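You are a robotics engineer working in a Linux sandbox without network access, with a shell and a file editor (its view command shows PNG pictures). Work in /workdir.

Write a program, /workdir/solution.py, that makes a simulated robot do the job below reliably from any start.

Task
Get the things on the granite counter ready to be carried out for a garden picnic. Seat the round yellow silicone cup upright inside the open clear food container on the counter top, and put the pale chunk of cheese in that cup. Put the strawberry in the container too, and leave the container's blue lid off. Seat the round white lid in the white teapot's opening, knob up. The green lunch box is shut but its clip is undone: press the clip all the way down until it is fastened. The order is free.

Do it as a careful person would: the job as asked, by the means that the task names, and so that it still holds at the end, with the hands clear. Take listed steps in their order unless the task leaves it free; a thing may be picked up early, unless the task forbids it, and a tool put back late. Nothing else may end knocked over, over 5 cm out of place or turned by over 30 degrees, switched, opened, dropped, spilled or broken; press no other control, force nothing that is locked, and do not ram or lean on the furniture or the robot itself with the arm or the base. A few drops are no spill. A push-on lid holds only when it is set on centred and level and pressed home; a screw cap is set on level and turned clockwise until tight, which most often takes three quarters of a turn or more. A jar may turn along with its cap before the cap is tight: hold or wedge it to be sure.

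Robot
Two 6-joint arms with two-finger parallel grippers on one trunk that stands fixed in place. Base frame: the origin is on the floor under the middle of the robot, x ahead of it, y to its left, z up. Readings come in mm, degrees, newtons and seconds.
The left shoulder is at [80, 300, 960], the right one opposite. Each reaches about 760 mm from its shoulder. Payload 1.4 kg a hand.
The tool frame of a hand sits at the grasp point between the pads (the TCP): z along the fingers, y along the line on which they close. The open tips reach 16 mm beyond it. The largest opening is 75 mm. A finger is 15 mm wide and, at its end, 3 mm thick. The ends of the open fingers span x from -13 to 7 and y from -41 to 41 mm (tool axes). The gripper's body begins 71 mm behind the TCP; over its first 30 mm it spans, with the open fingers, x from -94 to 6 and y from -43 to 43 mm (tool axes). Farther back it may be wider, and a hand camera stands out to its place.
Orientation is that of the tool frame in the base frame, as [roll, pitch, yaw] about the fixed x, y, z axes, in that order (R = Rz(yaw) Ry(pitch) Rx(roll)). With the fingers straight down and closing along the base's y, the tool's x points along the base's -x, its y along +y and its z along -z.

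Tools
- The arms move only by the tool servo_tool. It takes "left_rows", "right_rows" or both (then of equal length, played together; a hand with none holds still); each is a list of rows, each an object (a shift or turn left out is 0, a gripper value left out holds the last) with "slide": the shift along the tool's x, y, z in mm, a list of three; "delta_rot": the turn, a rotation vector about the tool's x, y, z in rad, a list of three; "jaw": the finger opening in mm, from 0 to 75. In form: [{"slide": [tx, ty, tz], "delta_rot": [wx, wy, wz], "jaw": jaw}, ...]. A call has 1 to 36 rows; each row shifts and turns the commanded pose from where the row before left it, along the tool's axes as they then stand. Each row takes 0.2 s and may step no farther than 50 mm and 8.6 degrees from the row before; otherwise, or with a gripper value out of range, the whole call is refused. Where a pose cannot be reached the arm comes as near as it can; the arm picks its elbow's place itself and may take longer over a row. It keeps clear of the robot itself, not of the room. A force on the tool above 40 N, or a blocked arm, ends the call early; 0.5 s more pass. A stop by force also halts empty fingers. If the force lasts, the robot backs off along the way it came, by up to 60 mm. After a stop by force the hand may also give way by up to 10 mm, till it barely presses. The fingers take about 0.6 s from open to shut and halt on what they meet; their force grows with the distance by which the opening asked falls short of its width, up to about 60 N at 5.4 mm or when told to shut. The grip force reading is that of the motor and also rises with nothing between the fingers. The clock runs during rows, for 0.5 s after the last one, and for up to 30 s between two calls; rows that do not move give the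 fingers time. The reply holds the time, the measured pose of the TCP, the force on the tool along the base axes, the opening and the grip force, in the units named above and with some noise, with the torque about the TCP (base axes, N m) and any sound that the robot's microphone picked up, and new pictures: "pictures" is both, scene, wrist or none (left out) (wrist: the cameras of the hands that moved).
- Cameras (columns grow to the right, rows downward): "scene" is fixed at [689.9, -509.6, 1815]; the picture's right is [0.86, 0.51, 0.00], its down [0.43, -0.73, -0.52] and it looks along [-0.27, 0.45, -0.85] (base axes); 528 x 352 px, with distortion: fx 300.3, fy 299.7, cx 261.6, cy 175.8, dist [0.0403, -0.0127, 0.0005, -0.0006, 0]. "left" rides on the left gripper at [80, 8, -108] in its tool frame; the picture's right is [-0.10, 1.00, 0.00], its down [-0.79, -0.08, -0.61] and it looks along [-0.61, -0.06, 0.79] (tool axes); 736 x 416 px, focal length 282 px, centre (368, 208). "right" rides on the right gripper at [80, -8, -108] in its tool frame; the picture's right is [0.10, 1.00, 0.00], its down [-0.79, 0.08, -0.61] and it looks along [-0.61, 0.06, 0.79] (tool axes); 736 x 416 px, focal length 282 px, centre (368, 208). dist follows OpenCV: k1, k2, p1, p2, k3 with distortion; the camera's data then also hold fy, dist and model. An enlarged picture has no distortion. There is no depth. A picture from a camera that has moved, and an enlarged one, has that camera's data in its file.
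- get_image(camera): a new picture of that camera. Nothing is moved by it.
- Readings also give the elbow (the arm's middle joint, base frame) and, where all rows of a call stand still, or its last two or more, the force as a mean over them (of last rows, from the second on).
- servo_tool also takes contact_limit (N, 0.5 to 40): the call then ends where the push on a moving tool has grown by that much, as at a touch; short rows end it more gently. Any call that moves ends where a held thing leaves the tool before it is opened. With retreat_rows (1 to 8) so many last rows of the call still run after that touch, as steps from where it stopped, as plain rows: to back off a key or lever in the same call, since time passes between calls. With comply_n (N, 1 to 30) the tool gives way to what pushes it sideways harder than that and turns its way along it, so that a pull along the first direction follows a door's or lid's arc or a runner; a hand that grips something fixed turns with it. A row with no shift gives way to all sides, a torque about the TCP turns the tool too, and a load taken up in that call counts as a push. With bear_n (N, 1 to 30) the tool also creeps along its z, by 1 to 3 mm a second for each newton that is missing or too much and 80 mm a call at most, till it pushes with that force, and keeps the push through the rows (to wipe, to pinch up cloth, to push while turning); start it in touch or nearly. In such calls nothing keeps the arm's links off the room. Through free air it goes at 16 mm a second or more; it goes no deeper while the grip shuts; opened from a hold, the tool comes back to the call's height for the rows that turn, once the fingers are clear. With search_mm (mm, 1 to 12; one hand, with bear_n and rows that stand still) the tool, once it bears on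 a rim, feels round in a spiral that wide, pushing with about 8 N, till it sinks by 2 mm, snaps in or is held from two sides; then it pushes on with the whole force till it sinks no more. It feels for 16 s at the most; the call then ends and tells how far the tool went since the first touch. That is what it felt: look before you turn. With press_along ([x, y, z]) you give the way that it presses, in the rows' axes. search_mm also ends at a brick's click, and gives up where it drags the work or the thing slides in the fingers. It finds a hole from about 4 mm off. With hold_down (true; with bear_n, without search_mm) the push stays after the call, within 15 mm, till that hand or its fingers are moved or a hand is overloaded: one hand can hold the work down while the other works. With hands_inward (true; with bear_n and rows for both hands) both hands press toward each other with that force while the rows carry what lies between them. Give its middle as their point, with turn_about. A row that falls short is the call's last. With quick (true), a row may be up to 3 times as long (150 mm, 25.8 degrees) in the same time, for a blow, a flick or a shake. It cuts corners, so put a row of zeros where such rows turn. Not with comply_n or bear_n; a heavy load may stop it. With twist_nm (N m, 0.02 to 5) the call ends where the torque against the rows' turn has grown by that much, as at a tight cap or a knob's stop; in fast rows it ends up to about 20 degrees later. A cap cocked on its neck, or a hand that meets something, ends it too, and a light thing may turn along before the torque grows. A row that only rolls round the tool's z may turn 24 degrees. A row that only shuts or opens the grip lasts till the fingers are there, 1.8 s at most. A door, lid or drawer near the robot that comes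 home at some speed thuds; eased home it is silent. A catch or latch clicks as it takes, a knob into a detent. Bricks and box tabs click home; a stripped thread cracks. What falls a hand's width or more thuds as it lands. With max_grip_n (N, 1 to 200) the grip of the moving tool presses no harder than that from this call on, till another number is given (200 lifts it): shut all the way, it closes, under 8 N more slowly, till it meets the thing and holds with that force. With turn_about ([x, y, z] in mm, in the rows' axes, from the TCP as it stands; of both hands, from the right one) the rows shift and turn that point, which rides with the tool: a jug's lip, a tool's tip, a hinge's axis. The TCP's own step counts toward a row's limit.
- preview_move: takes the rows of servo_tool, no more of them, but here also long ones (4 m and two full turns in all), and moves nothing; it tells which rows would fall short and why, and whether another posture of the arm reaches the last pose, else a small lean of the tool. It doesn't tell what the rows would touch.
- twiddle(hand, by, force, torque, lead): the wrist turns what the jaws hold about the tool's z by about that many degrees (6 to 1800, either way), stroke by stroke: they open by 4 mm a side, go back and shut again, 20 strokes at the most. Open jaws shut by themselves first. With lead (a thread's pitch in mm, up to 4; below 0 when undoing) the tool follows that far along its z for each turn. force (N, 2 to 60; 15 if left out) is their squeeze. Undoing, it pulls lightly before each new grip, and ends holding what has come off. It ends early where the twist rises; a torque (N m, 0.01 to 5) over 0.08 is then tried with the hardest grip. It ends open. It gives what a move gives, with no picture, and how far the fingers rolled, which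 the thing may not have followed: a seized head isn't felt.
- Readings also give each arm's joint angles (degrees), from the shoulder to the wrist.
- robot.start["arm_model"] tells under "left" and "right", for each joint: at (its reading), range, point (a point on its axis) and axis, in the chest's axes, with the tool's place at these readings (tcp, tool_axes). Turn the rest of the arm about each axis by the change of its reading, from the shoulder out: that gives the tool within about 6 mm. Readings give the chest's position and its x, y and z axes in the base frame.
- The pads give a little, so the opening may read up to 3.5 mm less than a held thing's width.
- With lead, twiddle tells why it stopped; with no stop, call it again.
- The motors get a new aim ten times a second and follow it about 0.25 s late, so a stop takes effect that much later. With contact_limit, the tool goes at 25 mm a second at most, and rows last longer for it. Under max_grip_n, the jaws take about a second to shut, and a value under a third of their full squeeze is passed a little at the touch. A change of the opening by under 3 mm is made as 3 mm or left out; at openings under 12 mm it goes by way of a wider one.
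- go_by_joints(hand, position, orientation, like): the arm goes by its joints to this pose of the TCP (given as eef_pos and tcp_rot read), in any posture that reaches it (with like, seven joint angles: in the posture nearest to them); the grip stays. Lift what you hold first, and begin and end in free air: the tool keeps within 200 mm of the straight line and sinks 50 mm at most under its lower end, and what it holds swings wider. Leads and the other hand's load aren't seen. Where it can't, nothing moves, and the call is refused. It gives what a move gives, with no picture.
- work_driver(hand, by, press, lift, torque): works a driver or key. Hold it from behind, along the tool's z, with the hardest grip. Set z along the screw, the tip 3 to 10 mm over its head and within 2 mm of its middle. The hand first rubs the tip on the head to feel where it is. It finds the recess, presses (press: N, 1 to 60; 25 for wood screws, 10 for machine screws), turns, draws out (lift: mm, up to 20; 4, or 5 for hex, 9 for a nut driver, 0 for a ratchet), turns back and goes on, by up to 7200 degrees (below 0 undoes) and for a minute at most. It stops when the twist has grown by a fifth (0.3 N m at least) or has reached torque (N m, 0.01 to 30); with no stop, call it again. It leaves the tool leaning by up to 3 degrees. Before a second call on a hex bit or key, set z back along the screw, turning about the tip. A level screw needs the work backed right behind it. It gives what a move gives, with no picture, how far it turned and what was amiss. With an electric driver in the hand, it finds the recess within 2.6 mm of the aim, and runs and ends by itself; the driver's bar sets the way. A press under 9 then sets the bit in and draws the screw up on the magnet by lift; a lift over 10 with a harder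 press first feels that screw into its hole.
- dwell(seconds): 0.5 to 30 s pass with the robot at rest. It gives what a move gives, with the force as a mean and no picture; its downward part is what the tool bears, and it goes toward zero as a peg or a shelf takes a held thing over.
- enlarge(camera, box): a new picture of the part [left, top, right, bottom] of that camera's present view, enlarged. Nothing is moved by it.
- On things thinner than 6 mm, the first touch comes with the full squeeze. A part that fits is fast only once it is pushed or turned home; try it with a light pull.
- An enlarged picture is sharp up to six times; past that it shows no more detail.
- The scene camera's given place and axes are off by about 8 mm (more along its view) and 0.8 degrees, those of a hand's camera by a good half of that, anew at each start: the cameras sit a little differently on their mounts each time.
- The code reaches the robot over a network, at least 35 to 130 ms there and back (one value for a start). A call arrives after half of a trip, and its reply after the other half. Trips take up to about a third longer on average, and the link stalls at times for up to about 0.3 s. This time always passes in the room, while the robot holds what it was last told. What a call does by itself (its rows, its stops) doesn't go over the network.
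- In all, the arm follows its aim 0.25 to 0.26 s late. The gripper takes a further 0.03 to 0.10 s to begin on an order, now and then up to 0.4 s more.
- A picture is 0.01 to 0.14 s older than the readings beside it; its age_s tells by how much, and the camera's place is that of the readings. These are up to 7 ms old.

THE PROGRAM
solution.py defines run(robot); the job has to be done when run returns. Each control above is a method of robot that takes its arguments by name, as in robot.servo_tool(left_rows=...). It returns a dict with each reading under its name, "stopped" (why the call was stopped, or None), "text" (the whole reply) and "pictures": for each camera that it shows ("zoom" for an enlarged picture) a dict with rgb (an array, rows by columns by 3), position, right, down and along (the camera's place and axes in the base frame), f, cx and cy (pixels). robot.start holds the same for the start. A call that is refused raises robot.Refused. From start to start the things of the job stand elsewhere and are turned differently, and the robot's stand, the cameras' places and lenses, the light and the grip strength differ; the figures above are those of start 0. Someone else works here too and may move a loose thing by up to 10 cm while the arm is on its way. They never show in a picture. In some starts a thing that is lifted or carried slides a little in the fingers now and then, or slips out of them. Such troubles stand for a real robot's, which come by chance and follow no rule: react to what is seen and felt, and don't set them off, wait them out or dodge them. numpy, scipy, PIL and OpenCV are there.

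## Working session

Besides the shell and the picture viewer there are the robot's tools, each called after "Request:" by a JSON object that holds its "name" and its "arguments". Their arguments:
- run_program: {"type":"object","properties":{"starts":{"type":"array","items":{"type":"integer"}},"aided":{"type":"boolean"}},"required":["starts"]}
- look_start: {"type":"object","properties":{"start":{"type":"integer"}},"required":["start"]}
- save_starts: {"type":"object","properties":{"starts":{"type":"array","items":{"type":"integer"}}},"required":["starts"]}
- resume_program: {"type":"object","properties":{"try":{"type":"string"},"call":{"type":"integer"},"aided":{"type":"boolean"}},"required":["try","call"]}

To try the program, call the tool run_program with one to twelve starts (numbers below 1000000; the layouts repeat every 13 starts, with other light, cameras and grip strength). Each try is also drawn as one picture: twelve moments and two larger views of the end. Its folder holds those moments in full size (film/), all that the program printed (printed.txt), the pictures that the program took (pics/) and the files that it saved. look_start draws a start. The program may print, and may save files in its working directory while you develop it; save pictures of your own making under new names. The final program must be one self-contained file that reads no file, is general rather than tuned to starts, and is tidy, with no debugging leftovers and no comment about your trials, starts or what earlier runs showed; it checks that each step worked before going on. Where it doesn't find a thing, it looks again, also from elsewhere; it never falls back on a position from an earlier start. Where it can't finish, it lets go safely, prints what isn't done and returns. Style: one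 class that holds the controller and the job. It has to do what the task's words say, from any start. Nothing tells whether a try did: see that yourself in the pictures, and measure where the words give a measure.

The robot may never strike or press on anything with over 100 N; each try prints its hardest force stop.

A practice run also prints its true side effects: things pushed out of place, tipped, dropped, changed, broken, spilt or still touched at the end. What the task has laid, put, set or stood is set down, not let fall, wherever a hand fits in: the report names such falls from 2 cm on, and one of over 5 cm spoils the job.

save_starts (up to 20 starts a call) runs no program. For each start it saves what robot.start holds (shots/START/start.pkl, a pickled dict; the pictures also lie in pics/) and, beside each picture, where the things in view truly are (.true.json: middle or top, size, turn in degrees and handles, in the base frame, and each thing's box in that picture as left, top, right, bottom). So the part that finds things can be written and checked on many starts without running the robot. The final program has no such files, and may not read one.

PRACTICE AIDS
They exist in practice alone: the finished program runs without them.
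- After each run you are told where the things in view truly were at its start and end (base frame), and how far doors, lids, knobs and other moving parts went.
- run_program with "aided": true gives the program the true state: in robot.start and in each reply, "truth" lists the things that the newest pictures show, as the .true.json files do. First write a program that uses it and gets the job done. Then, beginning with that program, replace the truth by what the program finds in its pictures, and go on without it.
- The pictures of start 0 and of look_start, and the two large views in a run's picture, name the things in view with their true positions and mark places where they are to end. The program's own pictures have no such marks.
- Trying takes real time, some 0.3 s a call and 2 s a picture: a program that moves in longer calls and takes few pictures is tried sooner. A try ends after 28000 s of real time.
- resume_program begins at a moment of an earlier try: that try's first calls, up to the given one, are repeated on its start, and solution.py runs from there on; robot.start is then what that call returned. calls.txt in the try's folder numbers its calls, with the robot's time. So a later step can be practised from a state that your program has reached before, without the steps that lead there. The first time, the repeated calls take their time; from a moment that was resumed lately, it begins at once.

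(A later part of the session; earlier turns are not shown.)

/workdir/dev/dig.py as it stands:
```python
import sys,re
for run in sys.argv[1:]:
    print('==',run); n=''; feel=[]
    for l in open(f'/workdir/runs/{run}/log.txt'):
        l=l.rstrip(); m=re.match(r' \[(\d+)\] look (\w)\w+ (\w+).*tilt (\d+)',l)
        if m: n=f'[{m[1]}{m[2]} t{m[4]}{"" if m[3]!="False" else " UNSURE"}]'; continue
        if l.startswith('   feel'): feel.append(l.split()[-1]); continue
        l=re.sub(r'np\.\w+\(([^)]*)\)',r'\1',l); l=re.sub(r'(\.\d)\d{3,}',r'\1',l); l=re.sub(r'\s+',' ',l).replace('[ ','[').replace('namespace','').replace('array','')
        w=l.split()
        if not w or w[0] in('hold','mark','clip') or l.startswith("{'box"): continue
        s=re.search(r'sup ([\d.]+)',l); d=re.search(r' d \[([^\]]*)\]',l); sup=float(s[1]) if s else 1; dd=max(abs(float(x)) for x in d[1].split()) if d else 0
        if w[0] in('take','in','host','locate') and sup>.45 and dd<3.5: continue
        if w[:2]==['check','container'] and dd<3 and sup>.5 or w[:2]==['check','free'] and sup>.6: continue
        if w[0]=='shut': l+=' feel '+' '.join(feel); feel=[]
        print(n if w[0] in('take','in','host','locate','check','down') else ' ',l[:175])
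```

Request:
{"name": "run_program", "arguments": {"starts": [26,28,29,31,35,38,36,33], "aided": true}}

```text
start 26: the program ran to its end; ended at 584 s after 285 calls; force stops 0; side effects: none; picture: runs/052_start26/film.png
truly, at the start (base frame, mm): muffin cup middle [577.0, 217.0, 930.0], turned -76.0 degrees; food container middle [566.0, 98.0, 943.0], turned -165.0 degrees; parmesan chunk middle [406.0, 77.0, 927.0], turned -130.0 degrees; strawberry middle [430.0, 295.0, 928.0], turned 155.0 degrees; teapot lid middle [408.0, -32.0, 934.0], turned -101.0 degrees; teapot middle [615.0, -295.0, 973.0], turned 179.0 degrees; lunch box clip middle [489.0, 383.0, 976.0], turned to 90.0 degrees (shut 0.0, open 90.0); dishwasher start button middle [376.0, -325.0, 835.0], slid to -0.0 (shut 0.0, open 3.0); lunch box middle [576.0, 383.0, 936.0], turned -90.0 degrees; lunch box lid middle [577.0, 385.0, 982.0], turned to -0.0 degrees (shut 0.0, open 105.0); narrow cabinet drawer middle [581.0, 387.0, 775.0], slid to 0.0 (shut 0.0, open 400.0); dishwasher door middle [405.0, -122.0, 489.0], turned to 0.0 degrees (shut 0.0, open 88.0)
truly, at the end (base frame, mm): muffin cup middle [592.0, 92.0, 934.0], turned -74.0 degrees; food container middle [568.0, 98.0, 943.0], turned -165.0 degrees; parmesan chunk middle [592.0, 91.0, 949.0], turned -115.0 degrees; strawberry middle [545.0, 92.0, 932.0], turned 152.0 degrees; teapot lid middle [614.0, -293.0, 1043.0], turned -140.0 degrees; teapot middle [615.0, -295.0, 973.0], turned 179.0 degrees; lunch box clip middle [501.0, 383.0, 949.0], turned to -0.0 degrees (shut 0.0, open 90.0); lunch box lid middle [578.0, 385.0, 982.0], turned to -0.0 degrees (shut 0.0, open 105.0); lunch box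 middle [577.0, 383.0, 936.0], turned -90.0 degrees
truly, parts that move: lunch box clip turns from 0 (shut) to 90 (open) degrees: 90 at the start, -0 to 90 on the way, -0 at the end; dishwasher start button slides from 0 (shut) to 3 (open) mm: -0 at the start, -0 to -0 on the way, -0 at the end; lunch box lid turns from 0 (shut) to 105 (open) degrees: -0 at the start, -0 to -0 on the way, -0 at the end; narrow cabinet drawer slides from 0 (shut) to 400 (open) mm: 0 at the start, 0 to 0 on the way, 0 at the end; dishwasher door turns from 0 (shut) to 88 (open) degrees: 0 at the start, 0 to 0 on the way, 0 at the end; garbage disposal switch turns from -24 (shut) to 24 (open) degrees: -24 at the start, -24 to -24 on the way, -24 at the end; toaster lever slides from 0 (shut) to 60 (open) mm: -0 at the start, -0 to -0 on the way, -0 at the end; toaster cancel button slides from 0 (shut) to 3 (open) mm: -0 at the start, -0 to -0 on the way, -0 at the end
TROUBLE the lid did not stay where it was put
TROUBLE the cheese cannot be reached
TROUBLE the cheese cannot be reached
END calls 285 cpu 112

start 28: the program ran to its end; ended at 354 s after 190 calls; force stops 0; side effects: none; picture: runs/052_start28/film.png
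truly, at the start (base frame, mm): muffin cup middle [481.0, 166.0, 930.0], turned -85.0 degrees; food container middle [579.0, -34.0, 943.0], turned 7.0 degrees; parmesan chunk middle [436.0, -98.0, 927.0], turned -79.0 degrees; strawberry middle [559.0, 67.0, 928.0], turned 6.0 degrees; teapot lid middle [467.0, -288.0, 934.0], turned 110.0 degrees; teapot middle [752.0, -237.0, 973.0], turned 20.0 degrees; lunch box clip middle [539.0, 264.0, 976.0], turned to 90.0 degrees (shut 0.0, open 90.0); dishwasher start button middle [426.0, -475.0, 835.0], slid to -0.0 (shut 0.0, open 3.0); lunch box middle [626.0, 264.0, 936.0], turned -90.0 degrees; lunch box lid middle [627.0, 266.0, 982.0], turned to -0.0 degrees (shut 0.0, open 105.0); narrow cabinet drawer middle [631.0, 237.0, 775.0], slid to 0.0 (shut 0.0, open 400.0); dishwasher door middle [455.0, -272.0, 489.0], turned to 0.0 degrees (shut 0.0, open 88.0)
truly, at the end (base frame, mm): muffin cup middle [583.0, -24.0, 934.0], turned -109.0 degrees; food container middle [584.0, -27.0, 943.0], turned 6.0 degrees; parmesan chunk middle [583.0, -23.0, 946.0], turned -65.0 degrees; strawberry middle [621.0, -47.0, 932.0], turned 0.0 degrees; teapot lid middle [754.0, -233.0, 1043.0], turned 129.0 degrees; teapot middle [751.0, -237.0, 973.0], turned 21.0 degrees; lunch box clip middle [550.0, 264.0, 949.0], turned to 0.0 degrees (shut 0.0, open 90.0); dishwasher start button middle [426.0, -475.0, 835.0], slid to -0.0 (shut 0.0, open 3.0); lunch box lid middle [627.0, 266.0, 982.0], turned to -0.0 degrees (shut 0.0, open 105.0); lunch box middle [627.0, 264.0, 936.0], turned -90.0 degrees
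truly, parts that move: lunch box clip turns from 0 (shut) to 90 (open) degrees: 90 at the start, -0 to 90 on the way, 0 at the end; dishwasher start button slides from 0 (shut) to 3 (open) mm: -0 at the start, -0 to -0 on the way, -0 at the end; lunch box lid turns from 0 (shut) to 105 (open) degrees: -0 at the start, -0 to -0 on the way, -0 at the end; narrow cabinet drawer slides from 0 (shut) to 400 (open) mm: 0 at the start, 0 to 0 on the way, 0 at the end; dishwasher door turns from 0 (shut) to 88 (open) degrees: 0 at the start, 0 to 0 on the way, 0 at the end; toaster cancel button slides from 0 (shut) to 3 (open) mm: -0 at the start, -0 to -0 on the way, -0 at the end; garbage disposal switch turns from -24 (shut) to 24 (open) degrees: -24 at the start, -24 to -24 on the way, -24 at the end
END calls 190 cpu 61

start 29: the program ran to its end; ended at 333 s after 175 calls; force stops 0; side effects: none; picture: runs/052_start29/film.png
truly, at the start (base frame, mm): muffin cup middle [531.0, 244.0, 930.0], turned -18.0 degrees; food container middle [662.0, 124.0, 943.0], turned 115.0 degrees; parmesan chunk middle [520.0, 51.0, 927.0], turned -31.0 degrees; strawberry middle [467.0, 134.0, 928.0], turned 0.0 degrees; teapot lid middle [419.0, -221.0, 934.0], turned -2.0 degrees; teapot middle [679.0, -236.0, 973.0], turned -53.0 degrees; lunch box clip middle [591.0, 360.0, 976.0], turned to 90.0 degrees (shut 0.0, open 90.0); dishwasher start button middle [326.0, -275.0, 835.0], slid to -0.0 (shut 0.0, open 3.0); narrow cabinet drawer middle [531.0, 437.0, 775.0], slid to 0.0 (shut 0.0, open 400.0); lunch box lid middle [679.0, 362.0, 982.0], turned to -0.0 degrees (shut 0.0, open 105.0); lunch box middle [678.0, 360.0, 936.0], turned -90.0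 degrees
truly, at the end (base frame, mm): muffin cup middle [663.0, 116.0, 934.0], turned -10.0 degrees; food container middle [662.0, 124.0, 943.0], turned 115.0 degrees; parmesan chunk middle [661.0, 118.0, 945.0], turned -3.0 degrees; strawberry middle [697.0, 99.0, 932.0], turned 1.0 degrees; teapot lid middle [686.0, -240.0, 1043.0], turned 17.0 degrees; teapot middle [680.0, -238.0, 973.0], turned -49.0 degrees; lunch box clip middle [619.0, 361.0, 949.0], turned to 0.0 degrees (shut 0.0, open 90.0); lunch box lid middle [696.0, 363.0, 982.0], turned to -0.0 degrees (shut 0.0, open 105.0); lunch box middle [695.0, 360.0, 936.0], turned -90.0 degrees
truly, parts that move: lunch box clip turns from 0 (shut) to 90 (open) degrees: 90 at the start, -0 to 90 on the way, 0 at the end; dishwasher start button slides from 0 (shut) to 3 (open) mm: -0 at the start, -0 to -0 on the way, -0 at the end; narrow cabinet drawer slides from 0 (shut) to 400 (open) mm: 0 at the start, 0 to 0 on the way, 0 at the end; lunch box lid turns from 0 (shut) to 105 (open) degrees: -0 at the start, -0 to -0 on the way, -0 at the end; sink tip-out front turns from 0 (shut) to 38 (open) degrees: -0 at the start, -0 to -0 on the way, -0 at the end; garbage disposal switch turns from -24 (shut) to 24 (open) degrees: -24 at the start, -24 to -24 on the way, -24 at the end
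END calls 175 cpu 62

start 31: the program ran to its end; ended at 394 s after 212 calls; force stops 0; side effects: none; picture: runs/052_start31/film.png
truly, at the start (base frame, mm): muffin cup middle [650.0, 190.0, 930.0], turned 46.0 degrees; food container middle [616.0, 47.0, 943.0], turned -161.0 degrees; parmesan chunk middle [454.0, 131.0, 927.0], turned -176.0 degrees; strawberry middle [453.0, 232.0, 928.0], turned -64.0 degrees; teapot lid middle [507.0, -127.0, 934.0], turned -154.0 degrees; teapot middle [650.0, -166.0, 973.0], turned -90.0 degrees; lunch box clip middle [539.0, 370.0, 976.0], turned to 90.0 degrees (shut 0.0, open 90.0); dishwasher start button middle [426.0, -325.0, 835.0], slid to -0.0 (shut 0.0, open 3.0); lunch box middle [626.0, 370.0, 936.0], turned -90.0 degrees; lunch box lid middle [627.0, 372.0, 982.0], turned to -0.0 degrees (shut 0.0, open 105.0); narrow cabinet drawer middle [631.0, 387.0, 775.0], slid to 0.0 (shut 0.0, open 400.0)
truly, at the end (base frame, mm): muffin cup middle [641.0, 55.0, 934.0], turned -4.0 degrees; food container middle [616.0, 47.0, 943.0], turned -161.0 degrees; parmesan chunk middle [640.0, 55.0, 951.0], turned 145.0 degrees; strawberry middle [602.0, 31.0, 932.0], turned -143.0 degrees; teapot lid middle [653.0, -169.0, 1043.0], turned -154.0 degrees; teapot middle [650.0, -167.0, 973.0], turned -90.0 degrees; lunch box clip middle [577.0, 372.0, 949.0], turned to 0.0 degrees (shut 0.0, open 90.0); dishwasher start button middle [426.0, -325.0, 835.0], slid to -0.0 (shut 0.0, open 3.0); lunch box lid middle [654.0, 373.0, 982.0], turned to -0.0 degrees (shut 0.0, open 105.0); lunch box middle [653.0, 370.0, 936.0], turned -91.0 degrees; narrow cabinet drawer middle [631.0, 387.0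, 775.0], slid to 0.0 (shut 0.0, open 400.0)
truly, parts that move: lunch box clip turns from 0 (shut) to 90 (open) degrees: 90 at the start, 0 to 90 on the way, 0 at the end; dishwasher start button slides from 0 (shut) to 3 (open) mm: -0 at the start, -0 to -0 on the way, -0 at the end; lunch box lid turns from 0 (shut) to 105 (open) degrees: -0 at the start, -0 to -0 on the way, -0 at the end; narrow cabinet drawer slides from 0 (shut) to 400 (open) mm: 0 at the start, 0 to 0 on the way, 0 at the end; garbage disposal switch turns from -24 (shut) to 24 (open) degrees: -24 at the start, -24 to -24 on the way, -24 at the end; toaster cancel button slides from 0 (shut) to 3 (open) mm: -0 at the start, -0 to -0 on the way, -0 at the end
TROUBLE the lid is not where it was
TROUBLE it did not click
TROUBLE it did not click
END calls 212 cpu 75

start 35: the program ran to its end; ended at 315 s after 163 calls; force stops 0; side effects: none; picture: runs/052_start35/film.png
truly, at the start (base frame, mm): muffin cup middle [601.0, 95.0, 930.0], turned 75.0 degrees; food container middle [575.0, -25.0, 943.0], turned -179.0 degrees; parmesan chunk middle [550.0, -133.0, 927.0], turned 112.0 degrees; strawberry middle [470.0, 9.0, 928.0], turned -108.0 degrees; teapot lid middle [497.0, -267.0, 934.0], turned 44.0 degrees; teapot middle [787.0, -275.0, 973.0], turned -67.0 degrees; lunch box clip middle [539.0, 260.0, 976.0], turned to 90.0 degrees (shut 0.0, open 90.0); dishwasher start button middle [426.0, -275.0, 835.0], slid to -0.0 (shut 0.0, open 3.0); lunch box middle [626.0, 260.0, 936.0], turned -90.0 degrees; lunch box lid middle [627.0, 262.0, 982.0], turned to -0.0 degrees (shut 0.0, open 105.0); narrow cabinet drawer middle [631.0, 437.0, 775.0],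 slid to 0.0 (shut 0.0, open 400.0)
truly, at the end (base frame, mm): muffin cup middle [591.0, -37.0, 934.0], turned 34.0 degrees; food container middle [578.0, -25.0, 943.0], turned -178.0 degrees; parmesan chunk middle [591.0, -37.0, 948.0], turned 82.0 degrees; strawberry middle [554.0, -9.0, 932.0], turned -122.0 degrees; teapot lid middle [793.0, -277.0, 1043.0], turned 67.0 degrees; teapot middle [788.0, -274.0, 973.0], turned -68.0 degrees; lunch box clip middle [551.0, 260.0, 949.0], turned to 0.0 degrees (shut 0.0, open 90.0); dishwasher start button middle [426.0, -275.0, 835.0], slid to -0.0 (shut 0.0, open 3.0); lunch box lid middle [628.0, 262.0, 982.0], turned to -0.0 degrees (shut 0.0, open 105.0); lunch box middle [627.0, 260.0, 936.0], turned -90.0 degrees; narrow cabinet drawer middle [631.0, 437.0, 775.0], slid to 0.0 (shut 0.0, open 400.0)
truly, parts that move: lunch box clip turns from 0 (shut) to 90 (open) degrees: 90 at the start, -0 to 90 on the way, 0 at the end; dishwasher start button slides from 0 (shut) to 3 (open) mm: -0 at the start, -0 to -0 on the way, -0 at the end; lunch box lid turns from 0 (shut) to 105 (open) degrees: -0 at the start, -0 to -0 on the way, -0 at the end; narrow cabinet drawer slides from 0 (shut) to 400 (open) mm: 0 at the start, 0 to 0 on the way, 0 at the end; garbage disposal switch turns from -24 (shut) to 24 (open) degrees: -24 at the start, -24 to -24 on the way, -24 at the end
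END calls 163 cpu 53

start 38: the program ran to its end; ended at 530 s after 273 calls; force stops 0; side effects: food container was pushed out of place; picture: runs/052_start38/film.png
truly, at the start (base frame, mm): muffin cup middle [577.0, 188.0, 930.0], turned 142.0 degrees; food container middle [726.0, -9.0, 943.0], turned -11.0 degrees; parmesan chunk middle [602.0, 15.0, 927.0], turned 77.0 degrees; strawberry middle [629.0, 105.0, 928.0], turned -16.0 degrees; teapot lid middle [570.0, -153.0, 934.0], turned 100.0 degrees; teapot middle [721.0, -330.0, 973.0], turned 4.0 degrees; lunch box clip middle [639.0, 319.0, 976.0], turned to 90.0 degrees (shut 0.0, open 90.0); dishwasher start button middle [526.0, -275.0, 835.0], slid to -0.0 (shut 0.0, open 3.0); lunch box middle [726.0, 319.0, 936.0], turned -90.0 degrees; lunch box lid middle [727.0, 321.0, 982.0], turned to -0.0 degrees (shut 0.0, open 105.0); narrow cabinet drawer middle [731.0, 437.0, 775.0], slid to 0.0 (shut 0.0, open 400.0)
truly, at the end (base frame, mm): muffin cup middle [569.0, -132.0, 934.0], turned 104.0 degrees; food container middle [577.0, -125.0, 943.0], turned 1.0 degrees; parmesan chunk middle [569.0, -133.0, 943.0], turned 57.0 degrees; strawberry middle [610.0, -109.0, 932.0], turned -29.0 degrees; teapot lid middle [725.0, -332.0, 1043.0], turned 54.0 degrees; teapot middle [721.0, -329.0, 973.0], turned 8.0 degrees; lunch box clip middle [651.0, 319.0, 949.0], turned to -0.0 degrees (shut 0.0, open 90.0); dishwasher start button middle [526.0, -275.0, 835.0], slid to -0.0 (shut 0.0, open 3.0); lunch box lid middle [728.0, 321.0, 982.0], turned to -0.0 degrees (shut 0.0, open 105.0); lunch box middle [727.0, 319.0, 936.0], turned -90.0 degrees
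truly, parts that move: lunch box clip turns from 0 (shut) to 90 (open) degrees: 90 at the start, -0 to 90 on the way, -0 at the end; dishwasher start button slides from 0 (shut) to 3 (open) mm: -0 at the start, -0 to -0 on the way, -0 at the end; lunch box lid turns from 0 (shut) to 105 (open) degrees: -0 at the start, -0 to -0 on the way, -0 at the end; narrow cabinet drawer slides from 0 (shut) to 400 (open) mm: 0 at the start, 0 to 0 on the way, 0 at the end; garbage disposal switch turns from -24 (shut) to 24 (open) degrees: -24 at the start, -24 to -24 on the way, -24 at the end
TROUBLE there is no room to move the container
TROUBLE there is no room to move the container
TROUBLE there is no room to move the container
Not done: the container is not back in its place (there is no room to move the container).
END calls 273 cpu 111

start 36: the program ran to its end; ended at 314 s after 176 calls; force stops 0; side effects: none; picture: runs/052_start36/film.png
truly, at the start (base frame, mm): muffin cup middle [566.0, 143.0, 930.0], turned -14.0 degrees; food container middle [533.0, 28.0, 943.0], turned 4.0 degrees; parmesan chunk middle [417.0, 89.0, 927.0], turned 14.0 degrees; strawberry middle [426.0, 211.0, 928.0], turned 43.0 degrees; teapot lid middle [461.0, -122.0, 934.0], turned -74.0 degrees; teapot middle [676.0, -324.0, 973.0], turned -158.0 degrees; lunch box clip middle [489.0, 321.0, 976.0], turned to 90.0 degrees (shut 0.0, open 90.0); lunch box middle [576.0, 321.0, 936.0], turned -90.0 degrees; lunch box lid middle [577.0, 323.0, 982.0], turned to -0.0 degrees (shut 0.0, open 105.0); narrow cabinet drawer middle [581.0, 487.0, 775.0], slid to 0.0 (shut 0.0, open 400.0)
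truly, at the end (base frame, mm): muffin cup middle [550.0, 36.0, 934.0], turned -28.0 degrees; food container middle [533.0, 28.0, 943.0], turned 4.0 degrees; parmesan chunk middle [550.0, 36.0, 948.0], turned -28.0 degrees; strawberry middle [514.0, 8.0, 932.0], turned 13.0 degrees; teapot lid middle [674.0, -323.0, 1043.0], turned -85.0 degrees; teapot middle [676.0, -324.0, 973.0], turned -158.0 degrees; lunch box clip middle [501.0, 321.0, 949.0], turned to 0.0 degrees (shut 0.0, open 90.0); lunch box lid middle [578.0, 323.0, 982.0], turned to -0.0 degrees (shut 0.0, open 105.0); lunch box middle [577.0, 321.0, 936.0], turned -90.0 degrees
truly, parts that move: lunch box clip turns from 0 (shut) to 90 (open) degrees: 90 at the start, 0 to 90 on the way, 0 at the end; lunch box lid turns from 0 (shut) to 105 (open) degrees: -0 at the start, -0 to -0 on the way, -0 at the end; narrow cabinet drawer slides from 0 (shut) to 400 (open) mm: 0 at the start, 0 to 0 on the way, 0 at the end; dishwasher start button slides from 0 (shut) to 3 (open) mm: -0 at the start, -0 to -0 on the way, -0 at the end; garbage disposal switch turns from -24 (shut) to 24 (open) degrees: -24 at the start, -24 to -24 on the way, -24 at the end
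END calls 176 cpu 50

start 33: the program ran to its end; ended at 328 s after 174 calls; force stops 0; side effects: none; picture: runs/052_start33/film.png
truly, at the start (base frame, mm): muffin cup middle [557.0, 131.0, 930.0], turned -97.0 degrees; food container middle [550.0, -13.0, 943.0], turned -90.0 degrees; parmesan chunk middle [451.0, -68.0, 927.0], turned 146.0 degrees; strawberry middle [409.0, 111.0, 928.0], turned 90.0 degrees; teapot lid middle [452.0, -312.0, 934.0], turned 179.0 degrees; teapot middle [646.0, -264.0, 973.0], turned -55.0 degrees; lunch box clip middle [489.0, 297.0, 976.0], turned to 90.0 degrees (shut 0.0, open 90.0); dishwasher start button middle [376.0, -275.0, 835.0], slid to -0.0 (shut 0.0, open 3.0); lunch box middle [576.0, 297.0, 936.0], turned -90.0 degrees; lunch box lid middle [577.0, 299.0, 982.0], turned to -0.0 degrees (shut 0.0, open 105.0); narrow cabinet drawer middle [581.0, 437.0, 775.0], slid to 0.0 (shut 0.0, open 400.0); carrot end middle [580.0, -560.0, 706.0], turned 10.0 degrees
truly, at the end (base frame, mm): muffin cup middle [543.0, -28.0, 934.0], turned -129.0 degrees; food container middle [546.0, -27.0, 943.0], turned -94.0 degrees; parmesan chunk middle [543.0, -27.0, 951.0], turned 156.0 degrees; teapot lid middle [650.0, -266.0, 1043.0], turned -179.0 degrees; teapot middle [646.0, -264.0, 973.0], turned -55.0 degrees; lunch box clip middle [501.0, 297.0, 949.0], turned to 0.0 degrees (shut 0.0, open 90.0); lunch box lid middle [578.0, 299.0, 982.0], turned to -0.0 degrees (shut 0.0, open 105.0); lunch box middle [577.0, 297.0, 936.0], turned -90.0 degrees; narrow cabinet drawer middle [581.0, 437.0, 775.0], slid to 0.0 (shut 0.0, open 400.0)
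truly, parts that move: lunch box clip turns from 0 (shut) to 90 (open) degrees: 90 at the start, -0 to 90 on the way, 0 at the end; dishwasher start button slides from 0 (shut) to 3 (open) mm: -0 at the start, -0 to -0 on the way, -0 at the end; lunch box lid turns from 0 (shut) to 105 (open) degrees: -0 at the start, -0 to -0 on the way, -0 at the end; narrow cabinet drawer slides from 0 (shut) to 400 (open) mm: 0 at the start, 0 to 0 on the way, 0 at the end; garbage disposal switch turns from -24 (shut) to 24 (open) degrees: -24 at the start, -24 to -24 on the way, -24 at the end; dishwasher door turns from 0 (shut) to 88 (open) degrees: 0 at the start, 0 to 0 on the way, 0 at the end
TROUBLE the cup is not where it was
END calls 174 cpu 68
```

```bash
cd /workdir/dev; python3 dig.py 052_start38 052_start26
```

```text
== 052_start38
  lid (risk=1.4, hand='right', pinch=30, yaw=20.0, goal=([725.9, -330.5, 1024.5, 0. , 0. , -21.8]))
   shut lid gap 18.8 28.9 TRUE [569. -151. 934.] 100.0 0 feel 
   put risk 0.8 [0. 0. 110.5]
[44r t44]  host teapot [726.3 -330.7 972.9] [0. 0. 6.] d [0.4 -0.2 0. ] sup 0.36 fill 0.96 gap 18.8 28.4 TRUE [721. -330. 973.] 4.0 0
   put risk 0.8 [0. 0. 110.5]
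[48r t45]  host teapot [725.8 -329.1 972.9] [0. 0. 6.] d [1.1 0.1 0. ] sup 0.33 fill 0.97 gap 18.8 28.9 TRUE [721. -329. 973.] 8.0 0
[48r t45]  host teapot [724.7 -329.2 972.9] [0. 0. 6.] d [0. 0. 0.] sup 0.00 gap 18.8 28.6 TRUE [721. -329. 973.] 8.0 0
[48r t45]  host teapot [724.7 -329.2 972.9] [0. 0. 6.] d [0. 0. 0.] sup 0.00 gap 18.8 28.8 TRUE [721. -329. 973.] 8.0 0
   sunk 1.3
[48r t45]  down lid [729.6 -330.6 1043.1] [-0.2 -5.2 -21.9] d [6.7 -1.4 -1.3] sup 0.00 gap 18.7 28.6 TRUE [726. -330. 1043.] 55.0 0
[60r t62]  check teapot [726.5 -329.1 972.3] [0. 0. 6.] d [1.8 0.2 -0.6] sup 0.75 TRUE [721. -329. 973.] 8.0 0
[62r t59]  check teapot [726.2 -328.2 971.6] [0. 0. 6.] d [1.5 1. -1.3] sup 0.36 TRUE [721. -329. 973.] 8.0 0
[62r t59]  check lid [724.1 -332.8 1043.1] [0.3 -0.9 0. ] d [-0.3 -3.4 0.1] sup 0.69 fill 0.49 TRUE [725. -332. 1043.] 54.0 0
  slide (risk=11.8, hand='left', pinch=206, yaw=167.7, goal=([585.3, -123.1, 916. , 0. , 0. , 186.9]))
   shut container gap 3.8 21.4 TRUE [721. -10. 945.] -17.0 3 feel 
[78r t34]  locate container [578.6 -125.1 942.8] [0. 0. -179.4] d [-5.5 -4.1 0. ] sup 0.78 TRUE [577. -125. 943.] 1.0 0
  berry (risk=13.6, hand='left', pinch=23, yaw=180.0, goal=([610.8, -143.6, 931.9, -2.6, -5.8, 142.2]))
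  relay 6.1 [577. 94.6 916. 0. 0. 38.9]
   shut berry gap 27.2 1.7 TRUE [631. 103. 928.] -15.0 21 feel 
[93l t43]  in hand berry [632. 104.7 963.7] [-1.1 -3.4 160.1] d [0. 0. 0.] sup 0.00 fill 0.85 gap 27.2 2.1 TRUE [629. 104. 967.] -15.0 25
   put risk 0.0 None
[95l t42]  in hand berry [548.2 109.2 973.4] [-0.9 -2.3 160. ] d [0. 0. 0.] sup 0.00 fill 0.85 gap 27.2 2.1 TRUE [545. 108. 977.] -15.0 24
[98l t43]  in hand berry [578.1 94.8 959.4] [-1.2 -3.3 160.2] d [0. 0. 0.] sup 0.00 fill 0.84 gap 27.2 1.8 TRUE [575. 94. 963.] -15.0 25
[100l t41]  in hand berry [578.2 94.2 941.1] [-0.6 -1.6 160.1] d [0. 0. 0.] sup 0.00 fill 0.84 gap 27.2 2.1 TRUE [575. 93. 945.] -15.0 23
[100l t41]  down berry [575.8 94.6 925.7] [-0.2 0.2 160.2] d [-1.2 -0. -1.9] sup 0.00 gap 27.2 1.4 TRUE [573. 94. 929.] -15.0 23
  berry (risk=5.7, hand='right', pinch=23, yaw=210.0, goal=([615.3, -125.8, 928. , 2.9, 4.8, 172.3]))
[122r t54 UNSURE]  take berry [582.4 99.6 924.7] [0. 0. 210.] d [6.6 5.6 -0.9] sup 0.83 fill 0.97 TRUE [573. 94. 928.] -15.0 23
   shut berry gap 27.0 0.9 TRUE [574. 92. 928.] -17.0 22 feel 
[126r t58]  in hand berry [578.4 93.6 967.2] [2.4 -2.9 -150. ] d [0. 0. 0.] sup 0.00 fill 0.89 gap 27.0 1.4 TRUE [574. 93. 968.] -18.0 25
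   put risk 5.0 [-33.9 -12.8 14.7]
[128r t42]  in hand berry [564.1 -125.1 1019. ] [-8.4 9.9 -158.6] d [0. 0. 0.] sup 0.00 fill 0.89 gap 27.0 1.0 TRUE [560. -125. 1020.] -22.0 14
[134r t57]  in hand berry [611.4 -110.9 1002.2] [-4.3 -4.4 -158.8] d [0. 0. 0.] sup 0.00 fill 0.88 gap 27.0 1.0 TRUE [607. -111. 1003.] -25.0 26
[136r t53]  in hand berry [612. -111.4 966.4] [-5.7 -0.7 -158.8] d [0. 0. 0.] sup 0.00 fill 0.01 gap 27.0 1.4 TRUE [608. -112. 967.] -23.0 23
[136r t53]  down berry [612.8 -106.6 939.6] [-6.7 1.6 -158.2] d [-0. 1.1 -0.6] sup 0.00 gap 27.0 1.3 TRUE [609. -108. 941.] -22.0 21
[149r t24]  check berry [613.9 -109.8 928.6] [0. 0. -157.7] d [2. -2.4 0. ] sup 0.96 fill 0.40 TRUE [610. -109. 932.] -29.0 23
  cup (risk=10.4, hand='left', pinch=20, yaw=100.0, goal=([555.9, -133.9, 927. , 2.4, 0.3, 99.2]))
  relay 6.1 [577.9 -281.7 916. 0. 0. 98.9]
   shut cup gap 4.3 9.8 TRUE [579. 185. 932.] 140.0 5 feel 
[161r t45]  in hand cup [495.6 127.5 1001.3] [-7.9 12.5 -72.1] d [3.9 1.2 -0.9] sup 0.86 fill 0.79 gap 4.4 9.6 TRUE [492. 124. 1001.] 139.0 18
   put risk 0.3 None
[166r t60]  down cup [578.6 -281.9 933.8] [0.2 -1.1 -100.5] d [0.9 -0.1 2.6] sup 0.00 gap 4.2 8.8 TRUE [573. -284. 933.] 113.0 4
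  cup (risk=3.8, hand='right', pinch=10, yaw=120.0, goal=([571.6, -129. , 927.6, 4.5, 4.2, 132.8]))
[175r t33]  take cup [573.1 -284. 929.2] [0. 0. 120.] d [-5.7 -2.2 0. ] sup 0.91 fill 0.93 TRUE [572. -284. 930.] 113.0 0
   shut cup gap 4.6 9.3 TRUE [572. -282. 931.] 114.0 3 feel 
   put risk 4.8 [10.4 1.7 15.4]
[193r t33]  down cup [568.7 -128.6 942.3] [4.7 3.6 119.7] d [-0.1 -0.5 -2.2] sup 0.00 gap 4.4 8.8 TRUE [567. -127. 940.] 114.0 5
[203r t25]  check cup [574.7 -133.2 932.2] [0. 0. 120.] d [7. -5.3 0. ] sup 0.90 fill 0.92 TRUE [573. -133. 934.] 109.0 0
  cheese (risk=2.2, hand='left', pinch=60, yaw=75.5, goal=([574.8, -131.1, 943.9, 1.9, 1. , 59.5]))
   shut cheese gap 37.8 2.9 TRUE [602. 15. 927.] 77.0 0 feel 
   put risk 1.6 [2.1 8.1 30.5]
   put risk 1.9 [5.3 8. 31.3]
[240l t44]  in hand cheese [514.2 -82.6 1024.9] [3.8 9.1 54.5] d [1. -0.5 4.9] sup 0.44 fill 0.98 gap 37.8 3.4 TRUE [508. -80. 1022.] 58.0 31
[240l t44]  host container [578.5 -125.3 942.8] [0. 0. -179.6] d [0. 0. 0.] sup 0.00 gap 37.8 2.8 TRUE [577. -125. 943.] 1.0 0
[248l t60]  in hand cheese [572.3 -133.4 977.6] [-4.3 -4.1 53.7] d [0. 0. 0.] sup 0.00 fill 0.57 gap 37.8 3.1 TRUE [567. -131. 974.] 57.0 15
[248l t60]  down cheese [572.4 -133. 956.7] [-2.8 -2.6 53.7] d [-0.4 -0.3 -1.6] sup 0.00 gap 37.8 2.5 TRUE [566. -130. 953.] 57.0 17
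[258r t23]  check cheese [574.6 -133.2 948. ] [0. 0. 54.3] d [1.9 0.7 0. ] sup 0.00 fill 0.77 TRUE [569. -133. 943.] 57.0 40
  slide (risk=66.6, hand='left', pinch=206, yaw=-178.9, goal=([743.1, -2.3, 916. , 0. , 0. , -188.7]))
  TROUBLE there is no room to move the container
  slide (risk=55.8, hand='left', pinch=206, yaw=-178.6, goal=([742.5, -1. , 916. , 0. , 0. , -185.5]))
  TROUBLE there is no room to move the container
  slide (risk=69.3, hand='left', pinch=206, yaw=-178.8, goal=([742.3, 5.1, 916. , 0. , 0. , -185.8]))
  TROUBLE there is no room to move the container
   [271] !! None ['heard: click'] [-5.4 0.3 0.5]
   press 27 [2.3 1.3 -0.9] 1
  Not done: the container is not back in its place (there is no room to move the container).
  END calls 273 cpu 111
== 052_start26
  lid (risk=0.3, hand='right', pinch=21, yaw=220.0, goal=([619.5, -294.5, 1024.5, -0. , -0. , -179.9]))
   shut lid gap 18.7 25.8 TRUE [408. -32. 934.] -101.0 0 feel 
   put risk 0.1 [0. 0. 110.5]
[53r t51]  in hand lid [612.1 -296.8 1054.5] [2.6 -0.1 178.5] d [-6. -1.7 0.2] sup 0.69 fill 0.62 gap 18.7 25.7 TRUE [607. -295. 1055.] -142.0 2
   sunk -2.2
   sunk -2.2
[53r t51]  down lid [629.3 -295. 1046.6] [-0.9 -6.1 179.1] d [12. -0.8 2.3] sup 0.00 gap 18.7 30.2 TRUE [624. -295. 1047.] -140.0 7
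[67r t50]  check teapot [620.4 -295.3 972.1] [0. 0. 180.] d [0.9 -0.8 -0.8] sup 0.95 TRUE [615. -296. 973.] 180.0 0
[69r t53]  check teapot [620.8 -294.2 971.5] [0. 0. 180.] d [1.3 0.3 -1.4] sup 0.57 TRUE [615. -296. 973.] 180.0 0
[69r t53]  check lid [622.2 -294.7 1044. ] [-1.9 -8.7 0. ] d [5.7 -0.8 1.2] sup 0.83 fill 0.81 TRUE [614. -296. 1044.] -141.0 8
[72l t75]  check teapot [620.9 -296.5 971.3] [0. 0. 180.] d [1.4 -2. -1.6] sup 0.35 TRUE [615. -296. 973.] 180.0 0
[72l t75]  check lid [621.4 -295.2 1043.1] [-1. -10.5 0. ] d [5.6 -1.1 0.5] sup 0.67 fill 0.43 TRUE [614. -296. 1044.] -141.0 8
  TROUBLE the lid did not stay where it was put
[77r t61]  check teapot [621.4 -295.3 972.2] [0. 0. 180.] d [0.7 0.1 -0.7] sup 0.84 TRUE [615. -296. 973.] 180.0 0
[79r t55]  check teapot [620.9 -296.6 972.2] [0. 0. 180.] d [0.2 -1.1 -0.7] sup 0.50 TRUE [615. -296. 973.] 180.0 0
[79r t55]  check lid [623. -295.8 1043.9] [-1.2 -8.7 0. ] d [5.3 -0.8 1.1] sup 0.60 fill 0.57 TRUE [614. -296. 1044.] -141.0 8
[81r t53]  check teapot [620.8 -294.6 972. ] [0. 0. 180.] d [0. 0.9 -0.9] sup 0.63 TRUE [615. -296. 973.] 180.0 0
[81r t53]  check lid [622.9 -295.7 1043.6] [-1.5 -9.3 0. ] d [5.4 -0.8 0.9] sup 0.66 fill 0.82 TRUE [614. -296. 1044.] -141.0 8
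  lid (risk=0.5, hand='right', pinch=20, yaw=0.0, goal=([620.7, -295.5, 1024.5, -0. , 0. , 0.1]))
   shut lid gap 18.7 26.5 TRUE [614. -296. 1044.] -141.0 8 feel 
   put risk 0.2 [0. 0. 110.5]
[101r t55]  host teapot [621.1 -295.4 972.9] [0. 0. 180.] d [0.4 0.1 0. ] sup 0.00 fill 0.68 gap 18.7 26.9 TRUE [615. -296. 973.] 180.0 0
   sunk 3.3
[104r t53]  down lid [625.9 -292.8 1041.1] [0.4 -4.3 0.8] d [6.7 2.8 -3.3] sup 0.00 gap 18.7 26.2 TRUE [614. -293. 1043.] -140.0 0
[115r t50]  check teapot [620.7 -294.6 972.1] [0. 0. 180.] d [-0.1 0.9 -0.8] sup 0.00 TRUE [615. -295. 973.] 179.0 0
[117r t53]  check teapot [621. -293.9 971.9] [0. 0. 180.] d [0.3 1.5 -1. ] sup 0.57 TRUE [615. -295. 973.] 179.0 0
[117r t53]  check lid [624.4 -292.5 1042. ] [0.2 -0.3 0. ] d [3.8 3. -1. ] sup 0.84 fill 0.76 TRUE [614. -293. 1043.] -140.0 0
  berry (risk=3.6, hand='left', pinch=14, yaw=0.0, goal=([562.6, 70.4, 929. , -6.7, 4.3, -57. ]))
   shut berry gap 28.3 1.4 TRUE [430. 295. 928.] 155.0 22 feel 
[130l t40]  in hand berry [433.7 293.9 960.5] [0.1 -5.5 -0. ] d [0. 0. 0.] sup 0.00 fill 0.96 gap 28.3 1.5 TRUE [430. 295. 964.] 156.0 17
   put risk 3.1 [-26.1 -0.6 15.4]
[138l t31]  down berry [550.1 92.2 938.8] [-4.4 6.2 11.1] d [0.4 0.2 -2. ] sup 0.00 gap 28.3 1.9 TRUE [546. 93. 941.] 163.0 30
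[149l t26]  check berry [550.3 92.2 928.6] [0. 0. 12.2] d [2. 1.2 0. ] sup 1.00 fill 0.66 TRUE [544. 92. 932.] 152.0 23
  cup (risk=3.9, hand='left', pinch=13, yaw=220.0, goal=([593.2, 111.3, 926.7, -1.3, -4.3, -122.2]))
   shut cup gap 2.4 8.9 TRUE [575. 216. 931.] -75.0 2 feel 
[161l t40]  in hand cup [583. 216.6 968.7] [0.3 -2.9 -139.4] d [-2.3 -0. 3.8] sup 0.67 fill 0.77 gap 2.4 5.3 TRUE [575. 215. 967.] -75.0 5
   put risk 3.8 [21. -10.1 10.1]
[166l t46]  host container [573.2 98.8 942.8] [0. 0. 14.4] d [0.2 0.5 0. ] sup 0.00 fill 0.71 gap 2.4 4.5 TRUE [566. 98. 943.] -165.0 0
[169l t44]  down cup [595.9 94.6 941.4] [-4.8 -1.2 -140.3] d [0.3 -0.6 2.1] sup 0.00 gap 2.4 5.0 TRUE [590. 94. 937.] -75.0 9
[183l t26]  check cup [599.4 93. 932.2] [0. 0. -140.1] d [2.3 -1.6 0. ] sup 0.96 fill 0.91 TRUE [592. 93. 934.] -75.0 0
  cheese (risk=1470.1, hand='left', pinch=18, yaw=-0.2, goal=([597.8, 93. , 939.5, -1. , 2.9, -23.6]))
  relay 1471.3 [436.2 278.2 916. 0. 0. 13. ]
  TROUBLE the cheese cannot be reached
[187l t40]  locate cheese [654.6 526.1 927. ] [0. 0. -0.2] d [0. 0. 0.] sup 0.00 TRUE [406. 77. 927.] -130.0 0
[189l t33]  locate cheese [654.6 526.1 927. ] [0. 0. -0.2] d [0. 0. 0.] sup 0.00 TRUE [406. 77. 927.] -130.0 0
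[191l t37]  locate cheese [652.9 520.3 927. ] [0. 0. 0.4] d [-1.7 -5.8 0. ] sup 0.13 TRUE [406. 77. 927.] -130.0 0
  cheese (risk=304.4, hand='left', pinch=21, yaw=177.2, goal=([600.7, 93.1, 935.9, 5. , 1. , 148.2]))
  relay 305.9 [418.6 91.3 916. 0. 0. 159.3]
  TROUBLE the cheese cannot be reached
[217l t43]  locate cheese [659.6 527.7 927. ] [0. 0. 177.2] d [0. 0. 0.] sup 0.00 TRUE [406. 77. 927.] -130.0 0
[219l t38]  locate cheese [651.7 519.7 927. ] [0. 0. 178.5] d [-7.9 -8. 0. ] sup 0.28 TRUE [406. 77. 927.] -130.0 0
[221l t32]  locate cheese [651.7 519.7 927. ] [0. 0. 178.5] d [-7.9 -8. 0. ] sup 0.15 TRUE [406. 77. 927.] -130.0 0
  cheese (risk=1.1, hand='left', pinch=52, yaw=50.1, goal=([603. , 93.2, 936.7, 2.5, -1.4, 56.8]))
   shut cheese gap 37.9 4.5 TRUE [406. 77. 927.] -130.0 0 feel 
   put risk 1.1 [24.4 -12.6 23.8]
[261l t44]  down cheese [600.5 90.7 949.7] [2.7 -1.1 63.6] d [-0.9 -0.4 -1.1] sup 0.00 gap 37.9 4.1 TRUE [592. 91. 950.] -115.0 3
[275l t26]  check cheese [601.8 91.2 945. ] [0. 0. 62.9] d [0.5 1.2 0. ] sup 0.00 fill 0.95 TRUE [592. 91. 949.] -115.0 4
   [283] !! None ['heard: click'] [-6.1 -2. -1. ]
   press 27 [2.1 0.9 -0.8] 1
  END calls 285 cpu 112
```

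```bash
cd /workdir/dev; python3 dig.py 052_start33 | sed -n '/berry (/,$p'; python3 dig.py 052_start31 | tail -22; grep -h "press\|clip" ../runs/052_start{29,31,38}/log.txt
```

```text
  berry (risk=2.4, hand='right', pinch=16, yaw=50.0, goal=([576.8, 16.6, 931.3, 1.3, -1.3, 21.7]))
   shut berry gap 24.7 4.0 TRUE [409. 111. 928.] 89.0 23 feel 
[78r t43]  in hand berry [411.1 111.3 957.7] [2.4 -2.1 50.5] d [0. 0. 0.] sup 0.00 fill 0.83 gap 24.7 4.4 TRUE [409. 111. 963.] 91.0 24
   put risk 1.8 [27.8 -18.6 6. ]
[80r t43]  in hand berry [523.7 -6.8 1027.1] [2.8 -1.9 29.2] d [0. 0. 0.] sup 0.00 fill 0.83 gap 24.7 4.0 TRUE [521. -8. 1033.] 69.0 26
[83r t49]  in hand berry [570.6 15.1 1000.4] [5.3 -6.9 28.3] d [0. 0. 0.] sup 0.00 fill 0.84 gap 24.7 4.2 TRUE [567. 14. 1006.] 70.0 28
[83r t49]  host container [580. -10. 942.8] [0. 0. 100.3] d [25.7 2.6 0. ] sup 0.18 fill 0.59 gap 24.7 4.2 TRUE [550. -13. 943.] -90.0 0
[85r t46]  in hand berry [573.2 15.5 966.5] [3.4 -4.5 28.2] d [0. 0. 0.] sup 0.00 fill 0.83 gap 24.7 3.8 TRUE [570. 14. 972.] 69.0 26
[85r t46]  down berry [573.3 13.9 931.1] [1.3 -1.5 28.1] d [0.8 -1.1 -0.5] sup 0.00 gap 24.7 3.9 TRUE [571. 12. 936.] 68.0 24
[95r t25]  check berry [576.2 14.9 928.6] [0. 0. 28.3] d [3.2 0.3 0. ] sup 1.00 fill 0.65 TRUE [572. 13. 932.] 67.0 23
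  cup (risk=3.0, hand='left', pinch=14, yaw=150.0, goal=([548.5, -28.7, 920.9, 4.1, -2.1, 70.1]))
[100l t42]  take cup [486.3 106.2 929.2] [0. 0. 150.] d [-74.2 -25. 0. ] sup 0.87 fill 0.97 TRUE [482. 107. 930.] -90.0 0
  TROUBLE the cup is not where it was
[106l t29]  locate cup [486.3 106.9 929.2] [0. 0. 0.] d [-74.6 -24.8 0. ] sup 0.85 TRUE [482. 107. 930.] -90.0 0
  cup (risk=2.1, hand='left', pinch=12, yaw=100.0, goal=([546. , -27.1, 922. , 2.4, 0.2, 84.9]))
   shut cup gap 4.5 7.1 TRUE [483. 108. 931.] -92.0 2 feel 
   put risk 2.1 [-17.6 -3.9 5.4]
[125l t39]  down cup [558.7 -31. 936. ] [1.9 -0.5 100.7] d [1. -0.6 1.4] sup 0.00 gap 4.4 6.2 TRUE [554. -30. 936.] -92.0 2
[134l t30]  check container [548.9 -26.6 942.8] [0. 0. 85.4] d [-5. -14.2 0. ] sup 0.60 TRUE [546. -27. 943.] -95.0 0
[134l t30]  check cup [546.5 -26.8 929.2] [0. 0. 96.1] d [-5.9 18.3 -3. ] sup 0.76 fill 0.95 TRUE [540. -27. 934.] -132.0 0
  cheese (risk=0.8, hand='left', pinch=19, yaw=146.7, goal=([547.3, -28.1, 935.2, -2.8, 1.7, 156.8]))
   shut cheese gap 31.9 1.9 TRUE [451. -67. 927.] 146.0 0 feel 
   put risk 0.7 [0.2 1.2 21.2]
[152l t48]  in hand cheese [548.4 -27.1 970.8] [-1.2 -0.2 156.3] d [0. 0. 0.] sup 0.00 fill 0.72 gap 31.9 2.3 TRUE [543. -28. 971.] 157.0 3
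[152l t48]  down cheese [548.8 -26.8 949.9] [0.3 1.4 156.2] d [0.7 -0.5 1.8] sup 0.00 gap 31.9 2.2 TRUE [543. -27. 951.] 156.0 1
[163r t24]  check cheese [547.1 -26.6 945. ] [0. 0. 156.4] d [-2. -0.1 0. ] sup 0.00 fill 0.89 TRUE [543. -27. 951.] 156.0 1
   [172] !! None ['heard: click'] [-5.3 1.1 -1. ]
   press 27 [1.7 -1.9 -0.1] 1
  END calls 174 cpu 68
   put risk 1.0 [28.9 -2.4 26.2]
[160l t49]  down cheese [640.6 51.6 951.6] [1.2 -8.4 -34.5] d [-0.6 -0. -1.4] sup 0.00 gap 31.7 6.2 TRUE [639. 55. 952.] 145.0 9
[173l t38]  check cheese [641.1 51.7 948. ] [0. 0. -35.5] d [-1.6 0.5 0. ] sup 0.00 fill 0.96 TRUE [640. 55. 951.] 145.0 8
   press 27 [-0. 0.9 1.4] 0
   press 32 [0.3 0.6 0.7] 0
   [183] !! stopped in row 11 (left hand): the arm was blocked (hand on something outside); the commanded pose is now the measured one [-5. -0.7 2.6]
   press 38 [3.5 0.8 0.5] 0
  TROUBLE it did not click
[186l t34]  locate box [634.9 368.3 950.6] [0. 0. 89.5] d [5.5 -0.1 0. ] sup 0.70 TRUE [632. 370. 936.] -90.0 0
   press 27 [1.1 0.8 1.3] 0
   press 32 [1.6 1.4 1.3] 0
   [196] !! stopped in row 11 (left hand): the arm was blocked (hand on something outside); the commanded pose is now the measured one [-5.4 -0.2 1.5]
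   press 38 [5.7 0. 1.1] 0
  TROUBLE it did not click
[200l t36]  locate box [642. 368.1 950.6] [0. 0. 89.4] d [7.3 -0.5 0. ] sup 0.68 TRUE [639. 370. 936.] -91.0 0
   press 27 [1.4 0.6 1.2] 0
   [209] !! stopped in row 11 (left hand): the arm was blocked (hand on something outside); the commanded pose is now the measured one [-2.6 0.1 2.5]
   press 32 [5.6 -0.2 1.2] 0
   [210] !! stopped in row 10 (left hand): the arm was blocked (hand on something outside); the commanded pose is now the measured one [-5.4 -0.5 0.8]
   press 38 [11.1 1.1 -0.2] 0
   [211] !! None ['heard: click'] [-1.4 0.9 -1.9]
  END calls 212 cpu 75
   clip box [683.3 363.  950.6] [ 0.   0.  89.9] d [1.5 3.  0. ] sup 0.59 TRUE [678. 360. 936.] -90.0 0
   press 27 [2.9 1.8 2.5] 0
   press 32 [5.9 1.2 1.3] 0
   press 38 [13.2  1.9  0.6] 1
   clip box [629.3 368.4 950.6] [ 0.   0.  89.9] d [0.  0.2 0. ] sup 0.64 TRUE [626. 370. 936.] -90.0 0
   press 27 [-0.   0.9  1.4] 0
   press 32 [0.3 0.6 0.7] 0
   press 38 [3.5 0.8 0.5] 0
   clip box [634.7 368.6 950.6] [ 0.   0.  89.8] d [-0.2  0.3  0. ] sup 0.63 TRUE [632. 370. 936.] -90.0 0
   press 27 [1.1 0.8 1.3] 0
   press 32 [1.6 1.4 1.3] 0
   press 38 [5.7 0.  1.1] 0
   clip box [642.2 368.4 950.6] [ 0.   0.  89.4] d [0.3 0.2 0. ] sup 0.61 TRUE [639. 370. 936.] -91.0 0
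   press 27 [1.4 0.6 1.2] 0
   press 32 [ 5.6 -0.2  1.2] 0
   press 38 [11.1  1.1 -0.2] 0
   clip box [732.6 318.7 950.6] [ 0.   0.  89.8] d [-0.4 -0.4  0. ] sup 0.75 TRUE [726. 319. 936.] -90.0 0
   press 27 [ 2.3  1.3 -0.9] 1
```

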